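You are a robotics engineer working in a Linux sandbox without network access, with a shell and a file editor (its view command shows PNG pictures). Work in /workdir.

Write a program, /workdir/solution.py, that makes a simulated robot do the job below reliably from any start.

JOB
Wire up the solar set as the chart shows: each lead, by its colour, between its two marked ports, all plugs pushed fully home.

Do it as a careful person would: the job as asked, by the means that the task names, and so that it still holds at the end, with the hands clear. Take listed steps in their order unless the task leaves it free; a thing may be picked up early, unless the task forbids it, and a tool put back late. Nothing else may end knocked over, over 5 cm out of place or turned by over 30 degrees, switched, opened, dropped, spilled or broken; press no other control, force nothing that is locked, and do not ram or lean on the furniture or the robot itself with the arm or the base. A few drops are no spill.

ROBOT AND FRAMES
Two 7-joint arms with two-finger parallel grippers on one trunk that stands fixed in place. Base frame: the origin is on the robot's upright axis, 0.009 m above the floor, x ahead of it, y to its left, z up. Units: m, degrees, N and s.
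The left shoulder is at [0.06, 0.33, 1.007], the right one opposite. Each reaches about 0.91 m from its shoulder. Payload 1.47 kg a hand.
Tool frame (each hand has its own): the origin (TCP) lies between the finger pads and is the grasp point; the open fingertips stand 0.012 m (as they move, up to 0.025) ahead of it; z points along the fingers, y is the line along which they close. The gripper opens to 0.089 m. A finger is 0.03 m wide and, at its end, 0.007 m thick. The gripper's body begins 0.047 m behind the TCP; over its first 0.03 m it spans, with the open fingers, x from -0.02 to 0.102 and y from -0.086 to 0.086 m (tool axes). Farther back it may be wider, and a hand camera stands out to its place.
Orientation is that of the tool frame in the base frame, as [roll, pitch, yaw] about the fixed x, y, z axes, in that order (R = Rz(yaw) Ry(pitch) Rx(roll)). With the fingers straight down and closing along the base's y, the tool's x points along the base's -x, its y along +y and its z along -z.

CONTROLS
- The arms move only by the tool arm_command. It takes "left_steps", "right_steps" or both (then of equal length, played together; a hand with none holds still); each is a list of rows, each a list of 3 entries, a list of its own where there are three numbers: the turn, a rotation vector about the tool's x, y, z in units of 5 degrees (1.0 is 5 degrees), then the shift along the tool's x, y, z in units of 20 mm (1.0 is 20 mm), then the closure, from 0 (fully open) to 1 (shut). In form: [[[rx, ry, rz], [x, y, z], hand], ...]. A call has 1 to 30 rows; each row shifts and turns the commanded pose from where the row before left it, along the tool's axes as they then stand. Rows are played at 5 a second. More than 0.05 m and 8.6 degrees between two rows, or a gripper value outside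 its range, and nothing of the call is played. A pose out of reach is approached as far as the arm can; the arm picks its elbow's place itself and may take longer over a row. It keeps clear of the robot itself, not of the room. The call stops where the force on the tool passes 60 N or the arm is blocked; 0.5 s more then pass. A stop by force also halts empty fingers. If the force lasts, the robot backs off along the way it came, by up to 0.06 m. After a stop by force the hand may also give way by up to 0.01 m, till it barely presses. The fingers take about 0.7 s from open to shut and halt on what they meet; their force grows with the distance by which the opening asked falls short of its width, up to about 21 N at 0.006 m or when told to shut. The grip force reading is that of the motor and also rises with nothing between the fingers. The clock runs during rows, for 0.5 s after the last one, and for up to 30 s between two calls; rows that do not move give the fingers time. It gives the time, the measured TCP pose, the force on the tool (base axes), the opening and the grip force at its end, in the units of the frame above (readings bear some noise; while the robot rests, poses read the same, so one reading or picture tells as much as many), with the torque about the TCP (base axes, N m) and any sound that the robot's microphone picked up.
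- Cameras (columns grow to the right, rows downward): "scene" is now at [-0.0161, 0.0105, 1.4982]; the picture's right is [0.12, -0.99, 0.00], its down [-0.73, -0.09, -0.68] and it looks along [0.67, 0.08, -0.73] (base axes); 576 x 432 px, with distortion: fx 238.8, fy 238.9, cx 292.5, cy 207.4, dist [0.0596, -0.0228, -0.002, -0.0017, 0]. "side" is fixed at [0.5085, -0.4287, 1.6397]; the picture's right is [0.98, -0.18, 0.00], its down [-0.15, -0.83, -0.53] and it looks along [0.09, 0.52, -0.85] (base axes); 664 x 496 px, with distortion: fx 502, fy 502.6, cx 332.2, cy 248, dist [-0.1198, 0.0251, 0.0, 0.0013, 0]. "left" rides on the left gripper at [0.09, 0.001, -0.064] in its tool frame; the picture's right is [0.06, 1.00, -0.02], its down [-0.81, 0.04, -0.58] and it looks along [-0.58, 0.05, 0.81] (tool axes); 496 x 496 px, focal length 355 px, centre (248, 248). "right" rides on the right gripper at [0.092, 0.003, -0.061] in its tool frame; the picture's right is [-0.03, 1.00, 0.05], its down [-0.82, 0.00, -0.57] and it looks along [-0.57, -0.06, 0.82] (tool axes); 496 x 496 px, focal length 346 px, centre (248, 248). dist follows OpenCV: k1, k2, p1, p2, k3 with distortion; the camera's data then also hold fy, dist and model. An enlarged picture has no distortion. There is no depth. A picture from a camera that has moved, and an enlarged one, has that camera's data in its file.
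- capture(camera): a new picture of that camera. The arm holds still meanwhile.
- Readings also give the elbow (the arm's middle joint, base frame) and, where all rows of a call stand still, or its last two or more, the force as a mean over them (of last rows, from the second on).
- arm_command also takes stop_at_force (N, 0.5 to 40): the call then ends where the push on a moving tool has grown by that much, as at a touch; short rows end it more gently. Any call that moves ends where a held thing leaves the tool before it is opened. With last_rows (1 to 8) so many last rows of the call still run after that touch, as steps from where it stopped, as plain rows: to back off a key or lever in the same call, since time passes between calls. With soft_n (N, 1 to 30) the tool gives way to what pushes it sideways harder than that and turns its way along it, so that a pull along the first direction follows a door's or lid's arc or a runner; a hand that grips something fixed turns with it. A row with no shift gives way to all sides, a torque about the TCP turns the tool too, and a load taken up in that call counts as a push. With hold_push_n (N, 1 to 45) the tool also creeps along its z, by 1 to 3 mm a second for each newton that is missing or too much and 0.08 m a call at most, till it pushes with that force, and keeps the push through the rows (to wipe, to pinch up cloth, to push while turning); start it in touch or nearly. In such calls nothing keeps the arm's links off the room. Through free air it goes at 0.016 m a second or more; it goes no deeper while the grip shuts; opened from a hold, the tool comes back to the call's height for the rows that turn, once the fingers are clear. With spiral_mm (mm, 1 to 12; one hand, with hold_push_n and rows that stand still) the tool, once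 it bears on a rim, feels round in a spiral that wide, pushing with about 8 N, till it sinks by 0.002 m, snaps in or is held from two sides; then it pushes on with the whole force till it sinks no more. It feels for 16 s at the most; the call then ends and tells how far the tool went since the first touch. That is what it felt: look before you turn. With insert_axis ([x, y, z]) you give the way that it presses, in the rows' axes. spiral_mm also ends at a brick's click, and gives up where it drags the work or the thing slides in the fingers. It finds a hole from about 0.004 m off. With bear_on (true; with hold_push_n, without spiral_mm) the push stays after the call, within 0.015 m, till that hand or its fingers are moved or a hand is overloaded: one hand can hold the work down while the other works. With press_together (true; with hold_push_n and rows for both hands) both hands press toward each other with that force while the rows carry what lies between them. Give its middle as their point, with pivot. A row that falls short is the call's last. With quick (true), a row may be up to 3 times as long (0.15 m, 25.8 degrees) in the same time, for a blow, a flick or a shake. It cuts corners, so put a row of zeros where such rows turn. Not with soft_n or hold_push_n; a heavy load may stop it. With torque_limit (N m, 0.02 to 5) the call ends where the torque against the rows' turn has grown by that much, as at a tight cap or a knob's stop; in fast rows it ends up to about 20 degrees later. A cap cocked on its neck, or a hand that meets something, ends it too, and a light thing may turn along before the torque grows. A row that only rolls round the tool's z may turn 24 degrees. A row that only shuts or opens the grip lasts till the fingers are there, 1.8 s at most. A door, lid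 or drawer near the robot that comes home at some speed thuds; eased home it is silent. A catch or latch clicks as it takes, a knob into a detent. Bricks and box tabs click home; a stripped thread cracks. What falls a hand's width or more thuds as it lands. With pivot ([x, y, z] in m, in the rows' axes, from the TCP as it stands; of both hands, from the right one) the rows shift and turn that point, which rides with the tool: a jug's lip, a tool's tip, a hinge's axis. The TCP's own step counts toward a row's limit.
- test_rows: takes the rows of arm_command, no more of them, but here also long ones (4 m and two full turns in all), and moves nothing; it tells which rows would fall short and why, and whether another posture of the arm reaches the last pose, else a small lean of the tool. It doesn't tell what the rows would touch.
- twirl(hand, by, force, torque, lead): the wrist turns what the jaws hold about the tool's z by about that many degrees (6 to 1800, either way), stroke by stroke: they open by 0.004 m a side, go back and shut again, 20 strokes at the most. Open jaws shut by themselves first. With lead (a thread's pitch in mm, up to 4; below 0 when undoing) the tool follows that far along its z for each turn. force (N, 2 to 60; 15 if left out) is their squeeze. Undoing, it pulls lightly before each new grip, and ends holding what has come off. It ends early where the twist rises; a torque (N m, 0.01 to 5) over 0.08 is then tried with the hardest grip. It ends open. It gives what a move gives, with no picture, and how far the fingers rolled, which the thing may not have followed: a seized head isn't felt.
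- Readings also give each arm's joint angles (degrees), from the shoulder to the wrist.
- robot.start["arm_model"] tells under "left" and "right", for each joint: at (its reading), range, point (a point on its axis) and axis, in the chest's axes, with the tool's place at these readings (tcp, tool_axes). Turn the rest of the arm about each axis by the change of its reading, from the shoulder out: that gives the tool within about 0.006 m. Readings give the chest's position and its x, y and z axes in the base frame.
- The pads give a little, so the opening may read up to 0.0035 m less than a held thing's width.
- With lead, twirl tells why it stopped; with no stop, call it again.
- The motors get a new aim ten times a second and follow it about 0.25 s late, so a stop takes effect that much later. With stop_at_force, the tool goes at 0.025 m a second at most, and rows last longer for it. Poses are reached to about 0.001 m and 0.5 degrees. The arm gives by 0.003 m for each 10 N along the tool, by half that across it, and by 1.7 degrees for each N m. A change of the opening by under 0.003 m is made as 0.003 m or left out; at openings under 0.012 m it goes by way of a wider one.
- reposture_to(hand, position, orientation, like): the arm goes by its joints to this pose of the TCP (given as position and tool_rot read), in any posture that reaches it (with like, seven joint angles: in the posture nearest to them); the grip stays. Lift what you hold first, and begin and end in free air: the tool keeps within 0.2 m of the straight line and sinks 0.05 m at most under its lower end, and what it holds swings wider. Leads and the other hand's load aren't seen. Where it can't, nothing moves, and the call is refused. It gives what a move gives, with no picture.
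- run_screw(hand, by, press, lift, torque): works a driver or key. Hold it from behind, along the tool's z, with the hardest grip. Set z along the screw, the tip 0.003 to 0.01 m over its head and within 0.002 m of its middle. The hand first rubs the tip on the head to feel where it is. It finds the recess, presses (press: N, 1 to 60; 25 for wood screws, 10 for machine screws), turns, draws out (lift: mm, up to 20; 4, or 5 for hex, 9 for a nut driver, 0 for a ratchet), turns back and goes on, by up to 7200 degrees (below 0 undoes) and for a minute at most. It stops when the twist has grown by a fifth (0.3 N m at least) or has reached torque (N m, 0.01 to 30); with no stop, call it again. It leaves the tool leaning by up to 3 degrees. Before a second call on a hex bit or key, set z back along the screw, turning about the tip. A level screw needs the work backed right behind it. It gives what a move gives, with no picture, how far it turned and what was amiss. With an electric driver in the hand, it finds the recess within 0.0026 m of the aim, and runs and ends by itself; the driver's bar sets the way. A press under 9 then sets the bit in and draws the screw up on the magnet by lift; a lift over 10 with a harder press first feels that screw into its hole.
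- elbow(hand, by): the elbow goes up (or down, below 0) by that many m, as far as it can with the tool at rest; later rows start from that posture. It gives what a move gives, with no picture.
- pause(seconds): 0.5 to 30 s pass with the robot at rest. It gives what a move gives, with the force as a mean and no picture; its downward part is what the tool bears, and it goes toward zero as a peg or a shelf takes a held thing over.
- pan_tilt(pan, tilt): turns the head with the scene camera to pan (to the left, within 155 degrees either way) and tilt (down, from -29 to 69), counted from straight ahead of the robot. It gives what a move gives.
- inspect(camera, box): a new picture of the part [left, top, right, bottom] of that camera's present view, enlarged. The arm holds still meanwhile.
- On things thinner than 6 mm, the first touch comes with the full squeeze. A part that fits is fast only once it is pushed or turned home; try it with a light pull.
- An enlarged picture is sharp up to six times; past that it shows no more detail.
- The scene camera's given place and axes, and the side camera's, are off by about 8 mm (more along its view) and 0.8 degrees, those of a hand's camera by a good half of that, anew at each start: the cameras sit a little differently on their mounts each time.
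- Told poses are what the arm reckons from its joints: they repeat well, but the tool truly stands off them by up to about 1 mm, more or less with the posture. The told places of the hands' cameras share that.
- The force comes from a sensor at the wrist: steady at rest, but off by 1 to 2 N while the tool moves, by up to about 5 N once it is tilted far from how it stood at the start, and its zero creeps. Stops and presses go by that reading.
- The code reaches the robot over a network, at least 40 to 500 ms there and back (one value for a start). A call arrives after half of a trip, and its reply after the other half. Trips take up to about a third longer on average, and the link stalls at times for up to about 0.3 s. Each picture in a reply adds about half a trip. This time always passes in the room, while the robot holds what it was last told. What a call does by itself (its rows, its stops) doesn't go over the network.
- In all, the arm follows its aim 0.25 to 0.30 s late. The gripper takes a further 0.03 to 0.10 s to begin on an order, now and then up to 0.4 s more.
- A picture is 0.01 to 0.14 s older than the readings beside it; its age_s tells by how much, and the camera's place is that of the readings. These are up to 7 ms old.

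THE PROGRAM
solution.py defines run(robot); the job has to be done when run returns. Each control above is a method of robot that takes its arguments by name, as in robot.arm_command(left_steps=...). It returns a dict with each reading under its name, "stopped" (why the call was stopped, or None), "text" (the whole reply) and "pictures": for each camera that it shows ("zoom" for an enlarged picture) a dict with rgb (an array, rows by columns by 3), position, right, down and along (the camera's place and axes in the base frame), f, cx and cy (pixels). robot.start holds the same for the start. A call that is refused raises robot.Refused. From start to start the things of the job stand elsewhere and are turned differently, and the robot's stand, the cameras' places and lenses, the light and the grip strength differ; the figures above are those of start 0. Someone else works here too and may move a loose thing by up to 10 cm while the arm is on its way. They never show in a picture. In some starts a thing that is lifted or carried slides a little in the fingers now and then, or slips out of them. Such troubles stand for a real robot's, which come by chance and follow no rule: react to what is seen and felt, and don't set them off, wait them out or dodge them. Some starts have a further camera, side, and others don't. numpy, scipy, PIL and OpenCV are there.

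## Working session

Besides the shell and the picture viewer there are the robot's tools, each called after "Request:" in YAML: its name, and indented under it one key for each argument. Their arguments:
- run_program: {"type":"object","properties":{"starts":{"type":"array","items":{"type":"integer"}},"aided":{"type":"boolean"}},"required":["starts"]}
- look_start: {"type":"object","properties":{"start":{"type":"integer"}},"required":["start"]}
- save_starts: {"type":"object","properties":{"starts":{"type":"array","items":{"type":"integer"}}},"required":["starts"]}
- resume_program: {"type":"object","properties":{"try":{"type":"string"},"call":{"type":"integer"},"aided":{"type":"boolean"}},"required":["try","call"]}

Start 0 reads:
t: 0.0
left_position: [0.452, 0.3616, 1.0789]
left_tool_rot: [-179.9, 0.0, 180.0]
left_force: [0.0, 0.0, 0.0]
left_ft_torque: [0.0, 0.0, 0.0]
left_width: 0.0887
left_gripper_force: 0.1
left_joint angles: [84.2, -50.0, -56.8, 112.2, -40.3, 98.4, -147.2]
left_elbow: [0.083, 0.539, 1.2169]
right_position: [0.386, -0.0657, 1.0974]
right_tool_rot: [-180.0, 0.0, -180.0]
right_force: [0.0, 0.0, 0.0]
right_ft_torque: [0.0, 0.0, 0.0]
right_width: 0.0887
right_gripper_force: 0.0
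right_joint angles: [36.1, -11.2, 2.6, 107.5, 0.5, 83.7, -141.4]
right_elbow: [0.0539, -0.3309, 1.3051]
chest position: [-0.0001, -0.0004, 1.0069]
chest axes: [[1.0, -0.0004, 0.0], [0.0004, 1.0, 0.0], [0.0, 0.0, 1.0]]
head pan, tilt: [6.9, 47.3]
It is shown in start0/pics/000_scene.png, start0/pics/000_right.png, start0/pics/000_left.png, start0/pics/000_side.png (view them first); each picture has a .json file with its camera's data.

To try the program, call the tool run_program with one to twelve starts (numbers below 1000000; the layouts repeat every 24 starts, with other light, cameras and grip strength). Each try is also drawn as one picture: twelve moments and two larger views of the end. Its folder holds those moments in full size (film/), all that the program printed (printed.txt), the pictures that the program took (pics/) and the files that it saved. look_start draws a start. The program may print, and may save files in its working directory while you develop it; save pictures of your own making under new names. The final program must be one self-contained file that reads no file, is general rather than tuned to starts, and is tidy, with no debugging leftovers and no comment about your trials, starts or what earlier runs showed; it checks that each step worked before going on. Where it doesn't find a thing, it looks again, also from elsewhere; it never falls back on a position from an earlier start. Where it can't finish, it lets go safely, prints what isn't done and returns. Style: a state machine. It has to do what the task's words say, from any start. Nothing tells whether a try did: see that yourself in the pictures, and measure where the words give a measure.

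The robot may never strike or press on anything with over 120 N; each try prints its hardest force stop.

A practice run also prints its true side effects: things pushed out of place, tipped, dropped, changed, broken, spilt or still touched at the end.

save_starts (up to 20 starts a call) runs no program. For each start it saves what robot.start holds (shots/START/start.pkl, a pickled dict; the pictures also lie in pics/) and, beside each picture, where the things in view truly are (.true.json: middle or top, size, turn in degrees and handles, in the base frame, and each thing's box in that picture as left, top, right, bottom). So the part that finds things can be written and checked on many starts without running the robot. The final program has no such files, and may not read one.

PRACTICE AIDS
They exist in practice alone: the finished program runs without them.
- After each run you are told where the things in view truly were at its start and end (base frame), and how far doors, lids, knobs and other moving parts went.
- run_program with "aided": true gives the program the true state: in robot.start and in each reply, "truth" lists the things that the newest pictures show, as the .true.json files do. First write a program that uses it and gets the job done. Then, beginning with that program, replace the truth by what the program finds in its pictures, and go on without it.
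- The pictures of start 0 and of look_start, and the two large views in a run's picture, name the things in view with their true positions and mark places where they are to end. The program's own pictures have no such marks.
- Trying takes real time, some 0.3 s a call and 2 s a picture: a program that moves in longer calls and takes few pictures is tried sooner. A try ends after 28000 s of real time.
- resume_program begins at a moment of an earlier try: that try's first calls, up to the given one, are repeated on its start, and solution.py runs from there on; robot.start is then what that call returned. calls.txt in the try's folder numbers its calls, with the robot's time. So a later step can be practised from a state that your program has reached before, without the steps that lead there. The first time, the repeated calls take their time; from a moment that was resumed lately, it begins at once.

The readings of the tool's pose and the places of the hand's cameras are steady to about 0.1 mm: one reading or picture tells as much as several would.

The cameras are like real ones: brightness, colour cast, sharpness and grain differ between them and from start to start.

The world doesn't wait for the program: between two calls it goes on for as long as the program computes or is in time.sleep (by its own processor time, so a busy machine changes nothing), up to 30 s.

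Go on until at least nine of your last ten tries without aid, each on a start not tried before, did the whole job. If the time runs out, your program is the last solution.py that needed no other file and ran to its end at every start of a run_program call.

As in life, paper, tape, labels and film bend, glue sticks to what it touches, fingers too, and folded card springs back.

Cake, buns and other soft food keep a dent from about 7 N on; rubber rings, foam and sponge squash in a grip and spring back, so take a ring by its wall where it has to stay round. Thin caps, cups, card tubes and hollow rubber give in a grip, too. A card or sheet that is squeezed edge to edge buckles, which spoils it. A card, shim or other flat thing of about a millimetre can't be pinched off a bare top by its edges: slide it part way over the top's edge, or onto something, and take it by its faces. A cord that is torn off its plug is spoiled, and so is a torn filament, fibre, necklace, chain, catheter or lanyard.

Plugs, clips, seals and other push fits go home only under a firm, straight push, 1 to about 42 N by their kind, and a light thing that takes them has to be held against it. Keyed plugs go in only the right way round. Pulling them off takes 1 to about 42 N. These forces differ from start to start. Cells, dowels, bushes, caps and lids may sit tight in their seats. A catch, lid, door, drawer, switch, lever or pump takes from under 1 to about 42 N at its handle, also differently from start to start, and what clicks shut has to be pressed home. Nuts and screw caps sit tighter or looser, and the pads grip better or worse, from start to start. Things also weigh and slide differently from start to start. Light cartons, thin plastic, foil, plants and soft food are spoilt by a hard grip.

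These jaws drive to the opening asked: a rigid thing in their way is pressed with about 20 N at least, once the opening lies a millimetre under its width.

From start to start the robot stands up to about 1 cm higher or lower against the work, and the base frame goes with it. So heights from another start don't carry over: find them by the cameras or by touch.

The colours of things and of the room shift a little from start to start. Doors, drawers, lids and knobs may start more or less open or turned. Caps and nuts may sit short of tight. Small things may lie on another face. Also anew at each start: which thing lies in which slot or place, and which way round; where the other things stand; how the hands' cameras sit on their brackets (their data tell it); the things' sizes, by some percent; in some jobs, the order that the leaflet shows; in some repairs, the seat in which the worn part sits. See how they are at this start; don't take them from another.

```bash
cd /workdir; ls -laR . | head -50; for f in start0/pics/*.json; do echo $f; cat $f; echo; done; nproc; free -g; python3 -c "import cv2, scipy, numpy; print(cv2.__version__, scipy.__version__, numpy.__version__)"; pip list 2>/dev/null
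```

```text
.:
total 16
drwxr-xr-x  4 agent agent 4096 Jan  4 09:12 .
drwxr-xr-x 22 root  root  4096 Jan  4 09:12 ..
drwxr-xr-x  2 agent agent 4096 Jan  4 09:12 pics
drwxr-xr-x  3 agent agent 4096 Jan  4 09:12 start0

./pics:
total 8
drwxr-xr-x 2 agent agent 4096 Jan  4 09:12 .
drwxr-xr-x 4 agent agent 4096 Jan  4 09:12 ..

./start0:
total 12
drwxr-xr-x 3 agent agent 4096 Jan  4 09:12 .
drwxr-xr-x 4 agent agent 4096 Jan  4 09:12 ..
drwxr-xr-x 2 agent agent 4096 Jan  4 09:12 pics

./start0/pics:
total 1432
drwxr-xr-x 2 agent agent   4096 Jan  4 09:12 .
drwxr-xr-x 3 agent agent   4096 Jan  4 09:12 ..
-rw-r--r-- 1 agent agent    197 Jan  1  1970 000_left.json
-rw-r--r-- 1 agent agent 355396 Jan  1  1970 000_left.png
-rw-r--r-- 1 agent agent    200 Jan  1  1970 000_right.json
-rw-r--r-- 1 agent agent 356203 Jan  1  1970 000_right.png
-rw-r--r-- 1 agent agent    278 Jan  1  1970 000_scene.json
-rw-r--r-- 1 agent agent 290913 Jan  1  1970 000_scene.png
-rw-r--r-- 1 agent agent    273 Jan  1  1970 000_side.json
-rw-r--r-- 1 agent agent 433289 Jan  1  1970 000_side.png
start0/pics/000_left.json
{"position": [0.3617, 0.362, 1.1433], "right": [-0.0578, 0.9982, 0.0151], "down": [0.8137, 0.0384, 0.5801], "along": [0.5785, 0.0459, -0.8144], "f": 354.6, "cx": 248.0, "cy": 248.0, "age_s": 0.095}
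start0/pics/000_right.json
{"position": [0.2935, -0.0633, 1.1577], "right": [0.0317, 0.9984, -0.0464], "down": [0.8185, 0.0007, 0.5744], "along": [0.5736, -0.0562, -0.8172], "f": 345.7, "cx": 248.0, "cy": 248.0, "age_s": 0.074}
start0/pics/000_scene.json
{"position": [-0.0161, 0.0105, 1.4982], "right": [0.1206, -0.9927, 0.0], "down": [-0.7294, -0.0886, -0.6783], "along": [0.6734, 0.0818, -0.7348], "f": 238.8, "cx": 292.5, "cy": 207.4, "fy": 238.9, "dist": [0.0596, -0.0228, -0.002, -0.0017, 0], "model": "radial", "age_s": 0.074}
start0/pics/000_side.json
{"position": [0.5085, -0.4287, 1.6397], "right": [0.9843, -0.1767, 0.0], "down": [-0.1495, -0.833, -0.5327], "along": [0.0941, 0.5244, -0.8463], "f": 502.0, "cx": 332.2, "cy": 248.0, "fy": 502.6, "dist": [-0.1198, 0.0251, 0.0, 0.0013, 0], "model": "radial", "age_s": 0.078}
2
               total        used        free      shared  buff/cache   available
Mem:               3           0           3           0           0           3
Swap:              0           0           0
4.12.0 1.16.1 2.3.5
```

View /workdir/start0/pics/000_scene.png

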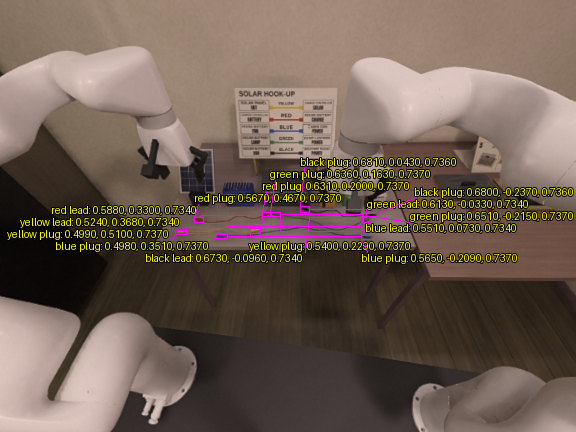

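View /workdir/start0/pics/000_right.png

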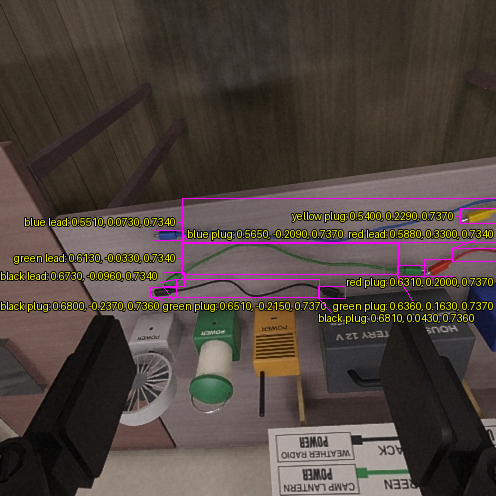

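View /workdir/start0/pics/000_left.png

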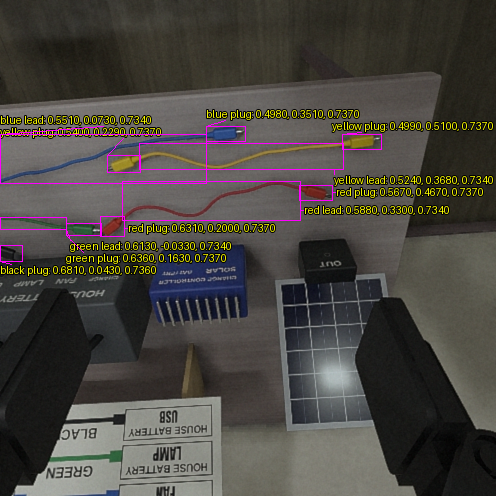

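View /workdir/start0/pics/000_side.png

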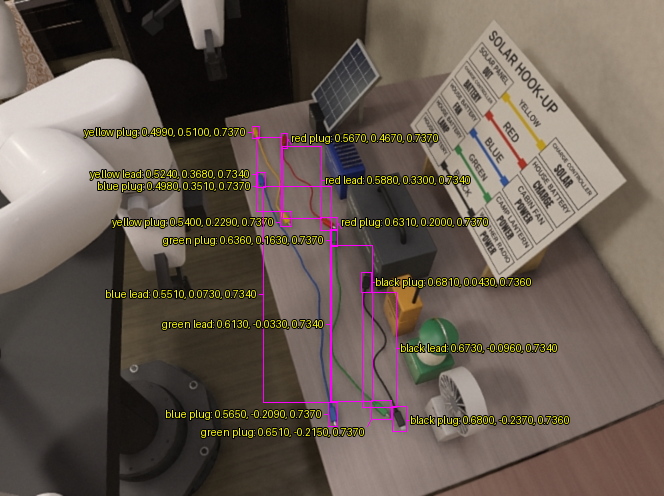

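Request:
save_starts:
  starts: [0,1,2,3,4,5,6,7,8,9,10,11,12,13,14,15,16,17,18,19]

```text
shots/0: start.pkl, pics/000_scene.true.json, pics/000_right.true.json, pics/000_left.true.json, pics/000_side.true.json
shots/1: start.pkl, pics/000_scene.true.json, pics/000_right.true.json, pics/000_left.true.json, pics/000_side.true.json
shots/2: start.pkl, pics/000_scene.true.json, pics/000_right.true.json, pics/000_left.true.json, pics/000_side.true.json
shots/3: start.pkl, pics/000_scene.true.json, pics/000_right.true.json, pics/000_left.true.json, pics/000_side.true.json
shots/4: start.pkl, pics/000_scene.true.json, pics/000_right.true.json, pics/000_left.true.json, pics/000_side.true.json
shots/5: start.pkl, pics/000_scene.true.json, pics/000_right.true.json, pics/000_left.true.json, pics/000_side.true.json
shots/6: start.pkl, pics/000_scene.true.json, pics/000_right.true.json, pics/000_left.true.json, pics/000_side.true.json
shots/7: start.pkl, pics/000_scene.true.json, pics/000_right.true.json, pics/000_left.true.json, pics/000_side.true.json
shots/8: start.pkl, pics/000_scene.true.json, pics/000_right.true.json, pics/000_left.true.json, pics/000_side.true.json
shots/9: start.pkl, pics/000_scene.true.json, pics/000_right.true.json, pics/000_left.true.json, pics/000_side.true.json
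shots/10: start.pkl, pics/000_scene.true.json, pics/000_right.true.json, pics/000_left.true.json, pics/000_side.true.json
shots/11: start.pkl, pics/000_scene.true.json, pics/000_right.true.json, pics/000_left.true.json, pics/000_side.true.json
shots/12: start.pkl, pics/000_scene.true.json, pics/000_right.true.json, pics/000_left.true.json, pics/000_side.true.json
shots/13: start.pkl, pics/000_scene.true.json, pics/000_right.true.json, pics/000_left.true.json, pics/000_side.true.json
shots/14: start.pkl, pics/000_scene.true.json, pics/000_right.true.json, pics/000_left.true.json, pics/000_side.true.json
shots/15: start.pkl, pics/000_scene.true.json, pics/000_right.true.json, pics/000_left.true.json, pics/000_side.true.json
shots/16: start.pkl, pics/000_scene.true.json, pics/000_right.true.json, pics/000_left.true.json, pics/000_side.true.json
shots/17: start.pkl, pics/000_scene.true.json, pics/000_right.true.json, pics/000_left.true.json, pics/000_side.true.json
shots/18: start.pkl, pics/000_scene.true.json, pics/000_right.true.json, pics/000_left.true.json, pics/000_side.true.json
shots/19: start.pkl, pics/000_scene.true.json, pics/000_right.true.json, pics/000_left.true.json, pics/000_side.true.json
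```

Request:
save_starts:
  starts: [20,21,22,23,24,25,26,27]

```text
shots/20: start.pkl, pics/000_scene.true.json, pics/000_right.true.json, pics/000_left.true.json, pics/000_side.true.json
shots/21: start.pkl, pics/000_scene.true.json, pics/000_right.true.json, pics/000_left.true.json, pics/000_side.true.json
shots/22: start.pkl, pics/000_scene.true.json, pics/000_right.true.json, pics/000_left.true.json, pics/000_side.true.json
shots/23: start.pkl, pics/000_scene.true.json, pics/000_right.true.json, pics/000_left.true.json, pics/000_side.true.json
shots/24: start.pkl, pics/000_scene.true.json, pics/000_right.true.json, pics/000_left.true.json, pics/000_side.true.json
shots/25: start.pkl, pics/000_scene.true.json, pics/000_right.true.json, pics/000_left.true.json, pics/000_side.true.json
shots/26: start.pkl, pics/000_scene.true.json, pics/000_right.true.json, pics/000_left.true.json, pics/000_side.true.json
shots/27: start.pkl, pics/000_scene.true.json, pics/000_right.true.json, pics/000_left.true.json, pics/000_side.true.json
```

```bash
cd /workdir; ls shots/0/pics; cat shots/0/pics/000_scene.true.json; echo; python3 -c "
import pickle
s=pickle.load(open('shots/0/start.pkl','rb'))
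for k,v in s.items():
    if k!='pictures': print(k,':',v)
for k,v in s['pictures'].items():
    print(k,{a:(b if a!='rgb' else (b.shape,b.dtype)) for a,b in v.items()})
"
```

```text
000_left.json
000_left.png
000_left.true.json
000_right.json
000_right.png
000_right.true.json
000_scene.json
000_scene.png
000_scene.true.json
000_side.json
000_side.png
000_side.true.json
{"time_s": 0.0, "things": [{"name": "yellow lead", "centre": [0.524, 0.368, 0.734], "corners": [[0.503, 0.49, 0.737], [0.503, 0.49, 0.737], [0.532, 0.248, 0.737], [0.532, 0.248, 0.737]], "top_z": 0.738, "box": [186, 227, 249, 233]}, {"name": "yellow plug", "centre": [0.499, 0.51, 0.737], "size": [0.012, 0.011, 0.045], "yaw": 11.0, "tilt": 90, "foot_top_z": [0.731, 0.743], "box": [175, 230, 187, 234]}, {"name": "yellow plug", "centre": [0.54, 0.229, 0.737], "size": [0.012, 0.011, 0.045], "yaw": -158.0, "tilt": 90, "foot_top_z": [0.731, 0.743], "box": [249, 228, 260, 233]}, {"name": "red lead", "centre": [0.588, 0.33, 0.734], "corners": [[0.563, 0.447, 0.737], [0.563, 0.447, 0.737], [0.618, 0.216, 0.737], [0.618, 0.216, 0.737]], "top_z": 0.738, "box": [203, 215, 262, 223]}, {"name": "red plug", "centre": [0.567, 0.467, 0.737], "size": [0.012, 0.011, 0.045], "yaw": -13.0, "tilt": 90, "foot_top_z": [0.731, 0.743], "box": [194, 217, 203, 222]}, {"name": "red plug", "centre": [0.631, 0.2, 0.737], "size": [0.012, 0.011, 0.045], "yaw": -139.0, "tilt": 90, "foot_top_z": [0.731, 0.743], "box": [262, 212, 271, 216]}, {"name": "blue lead", "centre": [0.551, 0.073, 0.734], "corners": [[0.501, 0.331, 0.737], [0.501, 0.331, 0.737], [0.564, -0.189, 0.737], [0.564, -0.189, 0.737]], "top_z": 0.737, "box": [227, 226, 361, 236]}, {"name": "blue plug", "centre": [0.498, 0.351, 0.737], "size": [0.012, 0.011, 0.045], "yaw": 9.0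, "tilt": 90, "foot_top_z": [0.731, 0.743], "box": [215, 234, 227, 238]}, {"name": "blue plug", "centre": [0.565, -0.209, 0.737], "size": [0.012, 0.011, 0.045], "yaw": -177.0, "tilt": 90, "foot_top_z": [0.731, 0.743], "box": [361, 235, 373, 239]}, {"name": "green lead", "centre": [0.613, -0.033, 0.734], "corners": [[0.634, 0.142, 0.737], [0.639, -0.199, 0.737], [0.639, -0.199, 0.737], [0.634, 0.142, 0.737]], "top_z": 0.737, "box": [280, 214, 363, 231]}, {"name": "green plug", "centre": [0.636, 0.163, 0.737], "size": [0.012, 0.011, 0.045], "yaw": -4.0, "tilt": 90, "foot_top_z": [0.731, 0.743], "box": [270, 212, 280, 216]}, {"name": "green plug", "centre": [0.651, -0.215, 0.737], "size": [0.012, 0.011, 0.045], "yaw": -144.0, "tilt": 90, "foot_top_z": [0.731, 0.743], "box": [362, 216, 371, 222]}, {"name": "black lead", "centre": [0.673, -0.096, 0.734], "corners": [[0.674, 0.024, 0.736], [0.677, -0.217, 0.736], [0.677, -0.217, 0.736], [0.674, 0.024, 0.736]], "top_z": 0.736, "box": [309, 209, 366, 217]}, {"name": "black plug", "centre": [0.681, 0.043, 0.736], "size": [0.016, 0.009, 0.044], "yaw": -22.0, "tilt": 90, "foot_top_z": [0.731, 0.74], "box": [300, 206, 309, 212]}, {"name": "black plug", "centre": [0.68, -0.237, 0.736], "size": [0.013, 0.009, 0.044], "yaw": -172.0, "tilt": 90, "foot_top_z": [0.731, 0.74], "box": [366, 213, 377, 216]}]}
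stopped : None
text : t: 0.0
left_position: [0.452, 0.3616, 1.0789]
left_tool_rot: [-179.9, 0.0, 180.0]
left_force: [0.0, 0.0, 0.0]
left_ft_torque: [0.0, 0.0, 0.0]
left_width: 0.0887
left_gripper_force: 0.1
left_joint angles: [84.2, -50.0, -56.8, 112.2, -40.3, 98.4, -147.2]
left_elbow: [0.083, 0.539, 1.2169]
right_position: [0.386, -0.0657, 1.0974]
right_tool_rot: [-180.0, 0.0, -180.0]
right_force: [0.0, 0.0, 0.0]
right_ft_torque: [0.0, 0.0, 0.0]
right_width: 0.0887
right_gripper_force: 0.0
right_joint angles: [36.1, -11.2, 2.6, 107.5, 0.5, 83.7, -141.4]
right_elbow: [0.0539, -0.3309, 1.3051]
chest position: [-0.0001, -0.0004, 1.0069]
chest axes: [[1.0, -0.0004, 0.0], [0.0004, 1.0, 0.0], [0.0, 0.0, 1.0]]
head pan, tilt: [6.9, 47.3]
t : 0.0
left_position : [0.452, 0.3616, 1.0789]
left_tool_rot : [-179.9, 0.0, 180.0]
left_force : [0.0, 0.0, 0.0]
left_ft_torque : [0.0, 0.0, 0.0]
left_width : 0.0887
left_gripper_force : 0.1
left_joint angles : [84.2, -50.0, -56.8, 112.2, -40.3, 98.4, -147.2]
left_elbow : [0.083, 0.539, 1.2169]
right_position : [0.386, -0.0657, 1.0974]
right_tool_rot : [-180.0, 0.0, -180.0]
right_force : [0.0, 0.0, 0.0]
right_ft_torque : [0.0, 0.0, 0.0]
right_width : 0.0887
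right_gripper_force : 0.0
right_joint angles : [36.1, -11.2, 2.6, 107.5, 0.5, 83.7, -141.4]
right_elbow : [0.0539, -0.3309, 1.3051]
chest position : [-0.0001, -0.0004, 1.0069]
chest axes : [[1.0, -0.0004, 0.0], [0.0004, 1.0, 0.0], [0.0, 0.0, 1.0]]
head pan, tilt : [6.9, 47.3]
arm_model : {'left': {'at': [84.25, -49.99, -56.76, 112.2, -40.3, 98.36, -147.22], 'range': [[-175.0, 175.0], [-116.0, 118.0], [-175.0, 175.0], [-3.0, 181.0], [-175.0, 175.0], [-95.0, 178.0], [-175.0, 175.0]], 'point': [[0.06, 0.33, 0.0], [0.06, 0.33, 0.0], [0.0375, 0.5533, 0.1884], [0.0831, 0.5393, 0.2104], [0.388, 0.4029, 0.3188], [0.388, 0.4029, 0.3188], [0.4519, 0.3617, 0.2218]], 'axis': [[0.0, 0.0, -1.0], [0.995, 0.1002, 0.0], [0.0768, -0.762, -0.643], [0.4914, 0.59, -0.6406], [-0.8322, 0.5349, -0.1457], [0.5408, 0.8411, -0.001], [0.0002, 0.001, 1.0]], 'slides': [False, False, False, False, False, False, False], 'tcp': [0.4519, 0.3616, 0.072], 'tool_axes': [[-1.0, -0.0007, 0.0002], [-0.0007, 1.0, -0.001], [-0.0002, -0.001, -1.0]]}, 'right': {'at': [36.08, -11.21, 2.62, 107.53, 0.51, 83.66, -141.4], 'range': [[-175.0, 175.0], [-116.0, 118.0], [-175.0, 175.0], [-3.0, 181.0], [-175.0, 175.0], [-95.0, 178.0], [-175.0, 175.0]], 'point': [[0.06, -0.33, 0.0], [0.06, -0.33, 0.0], [0.0139, -0.3636, 0.2874], [0.0541, -0.3313, 0.2976], [0.3264, -0.1131, 0.3369], [0.3264, -0.1131, 0.3369], [0.3859, -0.0657, 0.2399]], 'axis': [[0.0, 0.0, 1.0], [-0.5889, 0.8082, 0.0], [-0.1572, -0.1145, 0.9809], [-0.6245, 0.781, -0.0089], [0.7768, 0.62, -0.1101], [-0.6238, 0.7816, -0.0001], [0.0004, 0.0002, -1.0]], 'slides': [False, False, False, False, False, False, False], 'tcp': [0.3859, -0.0657, 0.0902], 'tool_axes': [[-1.0, 0.0001, -0.0004], [0.0001, 1.0, 0.0002], [0.0004, 0.0002, -1.0]]}}
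scene {'position': array([-0.0161,  0.0105,  1.4982]), 'right': array([ 0.1206, -0.9927,  0.    ]), 'down': array([-0.7294, -0.0886, -0.6783]), 'along': array([ 0.6734,  0.0818, -0.7348]), 'f': 238.8, 'cx': 292.5, 'cy': 207.4, 'fy': 238.9, 'dist': array([ 0.0596, -0.0228, -0.002 , -0.0017,  0.    ]), 'model': 'radial', 'age_s': 0.074, 'rgb': ((432, 576, 3), dtype('uint8'))}
right {'position': array([ 0.2935, -0.0633,  1.1577]), 'right': array([ 0.0317,  0.9984, -0.0464]), 'down': array([8.185e-01, 7.000e-04, 5.744e-01]), 'along': array([ 0.5736, -0.0562, -0.8172]), 'f': 345.7, 'cx': 248.0, 'cy': 248.0, 'age_s': 0.074, 'rgb': ((496, 496, 3), dtype('uint8'))}
left {'position': array([0.3617, 0.362 , 1.1433]), 'right': array([-0.0578,  0.9982,  0.0151]), 'down': array([0.8137, 0.0384, 0.5801]), 'along': array([ 0.5785,  0.0459, -0.8144]), 'f': 354.6, 'cx': 248.0, 'cy': 248.0, 'age_s': 0.095, 'rgb': ((496, 496, 3), dtype('uint8'))}
side {'position': array([ 0.5085, -0.4287,  1.6397]), 'right': array([ 0.9843, -0.1767,  0.    ]), 'down': array([-0.1495, -0.833 , -0.5327]), 'along': array([ 0.0941,  0.5244, -0.8463]), 'f': 502.0, 'cx': 332.2, 'cy': 248.0, 'fy': 502.6, 'dist': array([-0.1198,  0.0251,  0.    ,  0.0013,  0.    ]), 'model': 'radial', 'age_s': 0.078, 'rgb': ((496, 664, 3), dtype('uint8'))}
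```

```bash
cd /workdir; mkdir -p v; python3 -c "
import pickle, numpy as np, cv2
for g in range(4):
    ims=[]
    for i in range(g*6,g*6+6):
        s=pickle.load(open(f'shots/{i}/start.pkl','rb'))
        im=s['pictures']['side']['rgb'] if 'side' in s['pictures'] else s['pictures']['scene']['rgb']
        print(i,{k:(v['rgb'].shape[:2],v['f']) for k,v in s['pictures'].items()},s['left_position'],s['right_position'],s['head pan, tilt'],s['chest position'])
        im=cv2.resize(np.array(im),(664,496)); cv2.putText(im,str(i),(10,30),0,1,(255,255,0),2)
        ims.append(im)
    cv2.imwrite(f'v/side{g}.png',np.vstack([np.hstack(ims[:3]),np.hstack(ims[3:])])[:,:,::-1])
"
```

```text
0 {'scene': ((432, 576), 238.8), 'right': ((496, 496), 345.7), 'left': ((496, 496), 354.6), 'side': ((496, 664), 502.0)} [0.452, 0.3616, 1.0789] [0.386, -0.0657, 1.0974] [6.9, 47.3] [-0.0001, -0.0004, 1.0069]
1 {'scene': ((432, 576), 213.1), 'right': ((496, 496), 314.2), 'left': ((496, 496), 362.5), 'side': ((496, 664), 607.1)} [0.3718, 0.1227, 1.1117] [0.4437, -0.2162, 1.0635] [2.7, 46.0] [0.0, 0.0001, 1.0069]
2 {'scene': ((432, 576), 250.5), 'right': ((496, 496), 338.3), 'left': ((496, 496), 351.0), 'side': ((496, 664), 502.1)} [0.2331, 0.6914, 1.1416] [0.4616, -0.0267, 1.1026] [13.9, 45.4] [0.0001, 0.0001, 1.0071]
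3 {'scene': ((432, 576), 288.9), 'right': ((496, 496), 367.0), 'left': ((496, 496), 345.9), 'side': ((496, 664), 638.0)} [0.457, -0.0749, 1.0526] [0.3453, -0.4633, 1.135] [-33.6, 46.3] [0.0001, -0.0001, 1.0072]
4 {'scene': ((432, 576), 237.7), 'right': ((496, 496), 330.4), 'left': ((496, 496), 366.4), 'side': ((496, 664), 496.3)} [0.3848, 0.0724, 1.1293] [0.3191, -0.2272, 1.1489] [-8.1, 47.2] [0.0, -0.0001, 1.0071]
5 {'scene': ((432, 576), 244.9), 'right': ((496, 496), 379.6), 'left': ((496, 496), 357.7), 'side': ((496, 664), 528.2)} [0.4623, -0.0271, 1.0716] [0.4363, -0.4918, 1.0276] [-28.9, 45.7] [-0.0001, -0.0, 1.007]
6 {'scene': ((432, 576), 235.1), 'right': ((496, 496), 355.1), 'left': ((496, 496), 378.9), 'side': ((496, 664), 501.3)} [0.4061, 0.2234, 1.0762] [0.3699, -0.129, 1.1407] [-1.5, 46.0] [0.0001, 0.0, 1.0071]
7 {'scene': ((432, 576), 257.4), 'right': ((496, 496), 365.2), 'left': ((496, 496), 343.3), 'side': ((496, 664), 489.8)} [0.4182, 0.1974, 1.101] [0.4319, -0.1662, 1.0747] [-1.6, 47.9] [0.0001, -0.0, 1.007]
8 {'scene': ((432, 576), 250.9), 'right': ((496, 496), 320.9), 'left': ((496, 496), 335.1), 'side': ((496, 664), 485.8)} [0.4627, -0.0045, 1.0902] [0.0684, -0.7304, 1.0367] [-37.9, 47.3] [-0.0003, 0.0, 1.007]
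9 {'scene': ((432, 576), 269.1), 'right': ((496, 496), 318.7), 'left': ((496, 496), 307.5), 'side': ((496, 664), 478.9)} [0.3983, 0.2354, 1.1003] [0.3804, -0.0942, 1.1186] [-0.3, 47.0] [-0.0001, -0.0, 1.0072]
10 {'scene': ((432, 576), 249.1), 'right': ((496, 496), 312.0), 'left': ((496, 496), 364.4), 'side': ((496, 664), 459.3)} [0.3841, 0.0757, 1.1004] [0.4314, -0.2439, 1.1269] [-7.8, 45.0] [0.0, 0.0, 1.0069]
11 {'scene': ((432, 576), 220.2), 'right': ((496, 496), 312.3), 'left': ((496, 496), 332.3), 'side': ((496, 664), 480.2)} [0.4706, 0.3322, 1.0876] [0.3822, -0.0831, 1.1151] [9.8, 46.6] [-0.0001, -0.0, 1.007]
12 {'scene': ((432, 576), 289.8), 'right': ((496, 496), 362.6), 'left': ((496, 496), 311.8), 'side': ((496, 664), 607.1)} [0.3845, 0.0744, 1.07] [0.3866, -0.2535, 1.0813] [-15.6, 40.3] [0.0, -0.0001, 1.007]
13 {'scene': ((432, 576), 285.5), 'right': ((496, 496), 366.8), 'left': ((496, 496), 382.3), 'side': ((496, 664), 521.7)} [0.4341, 0.1602, 1.0499] [0.3515, -0.1722, 1.104] [0.6, 47.4] [-0.0001, 0.0, 1.0071]
14 {'scene': ((432, 576), 275.5), 'right': ((496, 496), 371.2), 'left': ((496, 496), 326.6), 'side': ((496, 664), 479.4)} [0.3622, 0.2873, 1.1055] [0.3916, -0.0062, 1.1355] [17.7, 46.6] [0.0001, -0.0, 1.0069]
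15 {'scene': ((432, 576), 269.7), 'right': ((496, 496), 350.0), 'left': ((496, 496), 364.4), 'side': ((496, 664), 601.1)} [0.4441, 0.4962, 1.0628] [0.5124, -0.0552, 1.0372] [11.0, 37.8] [-0.0002, 0.0002, 1.0071]
16 {'scene': ((432, 576), 231.1), 'right': ((496, 496), 376.8), 'left': ((496, 496), 378.5), 'side': ((496, 664), 503.8)} [0.4399, 0.1431, 1.0459] [0.438, -0.2281, 1.0569] [-9.3, 47.2] [-0.0, 0.0, 1.0071]
17 {'scene': ((432, 576), 250.9), 'right': ((496, 496), 368.6), 'left': ((496, 496), 323.9), 'side': ((496, 664), 482.8)} [0.4131, 0.2073, 1.0541] [0.3835, -0.079, 1.0959] [2.1, 45.8] [0.0, -0.0001, 1.007]
18 {'scene': ((432, 576), 294.3), 'right': ((496, 496), 371.4), 'left': ((496, 496), 353.6), 'side': ((496, 664), 481.8)} [0.3164, -0.0498, 1.1551] [0.3437, -0.4638, 1.125] [-33.2, 49.0] [0.0, -0.0002, 1.007]
19 {'scene': ((432, 576), 231.5), 'right': ((496, 496), 361.5), 'left': ((496, 496), 309.3), 'side': ((496, 664), 595.1)} [0.3898, 0.5197, 1.1009] [0.448, -0.429, 1.1204] [32.8, 40.2] [0.0001, -0.0, 1.007]
20 {'scene': ((432, 576), 209.8), 'right': ((496, 496), 374.0), 'left': ((496, 496), 362.4), 'side': ((496, 664), 494.2)} [0.3149, 0.2329, 1.1409] [0.3846, -0.0733, 1.0823] [13.5, 46.2] [-0.0002, 0.0, 1.0071]
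21 {'scene': ((432, 576), 225.2), 'right': ((496, 496), 321.7), 'left': ((496, 496), 337.3), 'side': ((496, 664), 601.1)} [0.412, 0.2106, 1.0917] [0.4544, -0.2274, 1.094] [3.3, 46.1] [0.0001, -0.0, 1.0068]
22 {'scene': ((432, 576), 227.4), 'right': ((496, 496), 313.4), 'left': ((496, 496), 381.5), 'side': ((496, 664), 619.3)} [0.3848, -0.072, 1.065] [0.3484, -0.4757, 1.1224] [-31.8, 48.6] [-0.0001, -0.0001, 1.0073]
23 {'scene': ((432, 576), 252.8), 'right': ((496, 496), 357.8), 'left': ((496, 496), 368.9), 'side': ((496, 664), 501.3)} [0.4577, 0.0679, 1.0343] [0.3813, -0.2622, 1.1217] [-5.7, 48.3] [-0.0001, 0.0, 1.0071]
```

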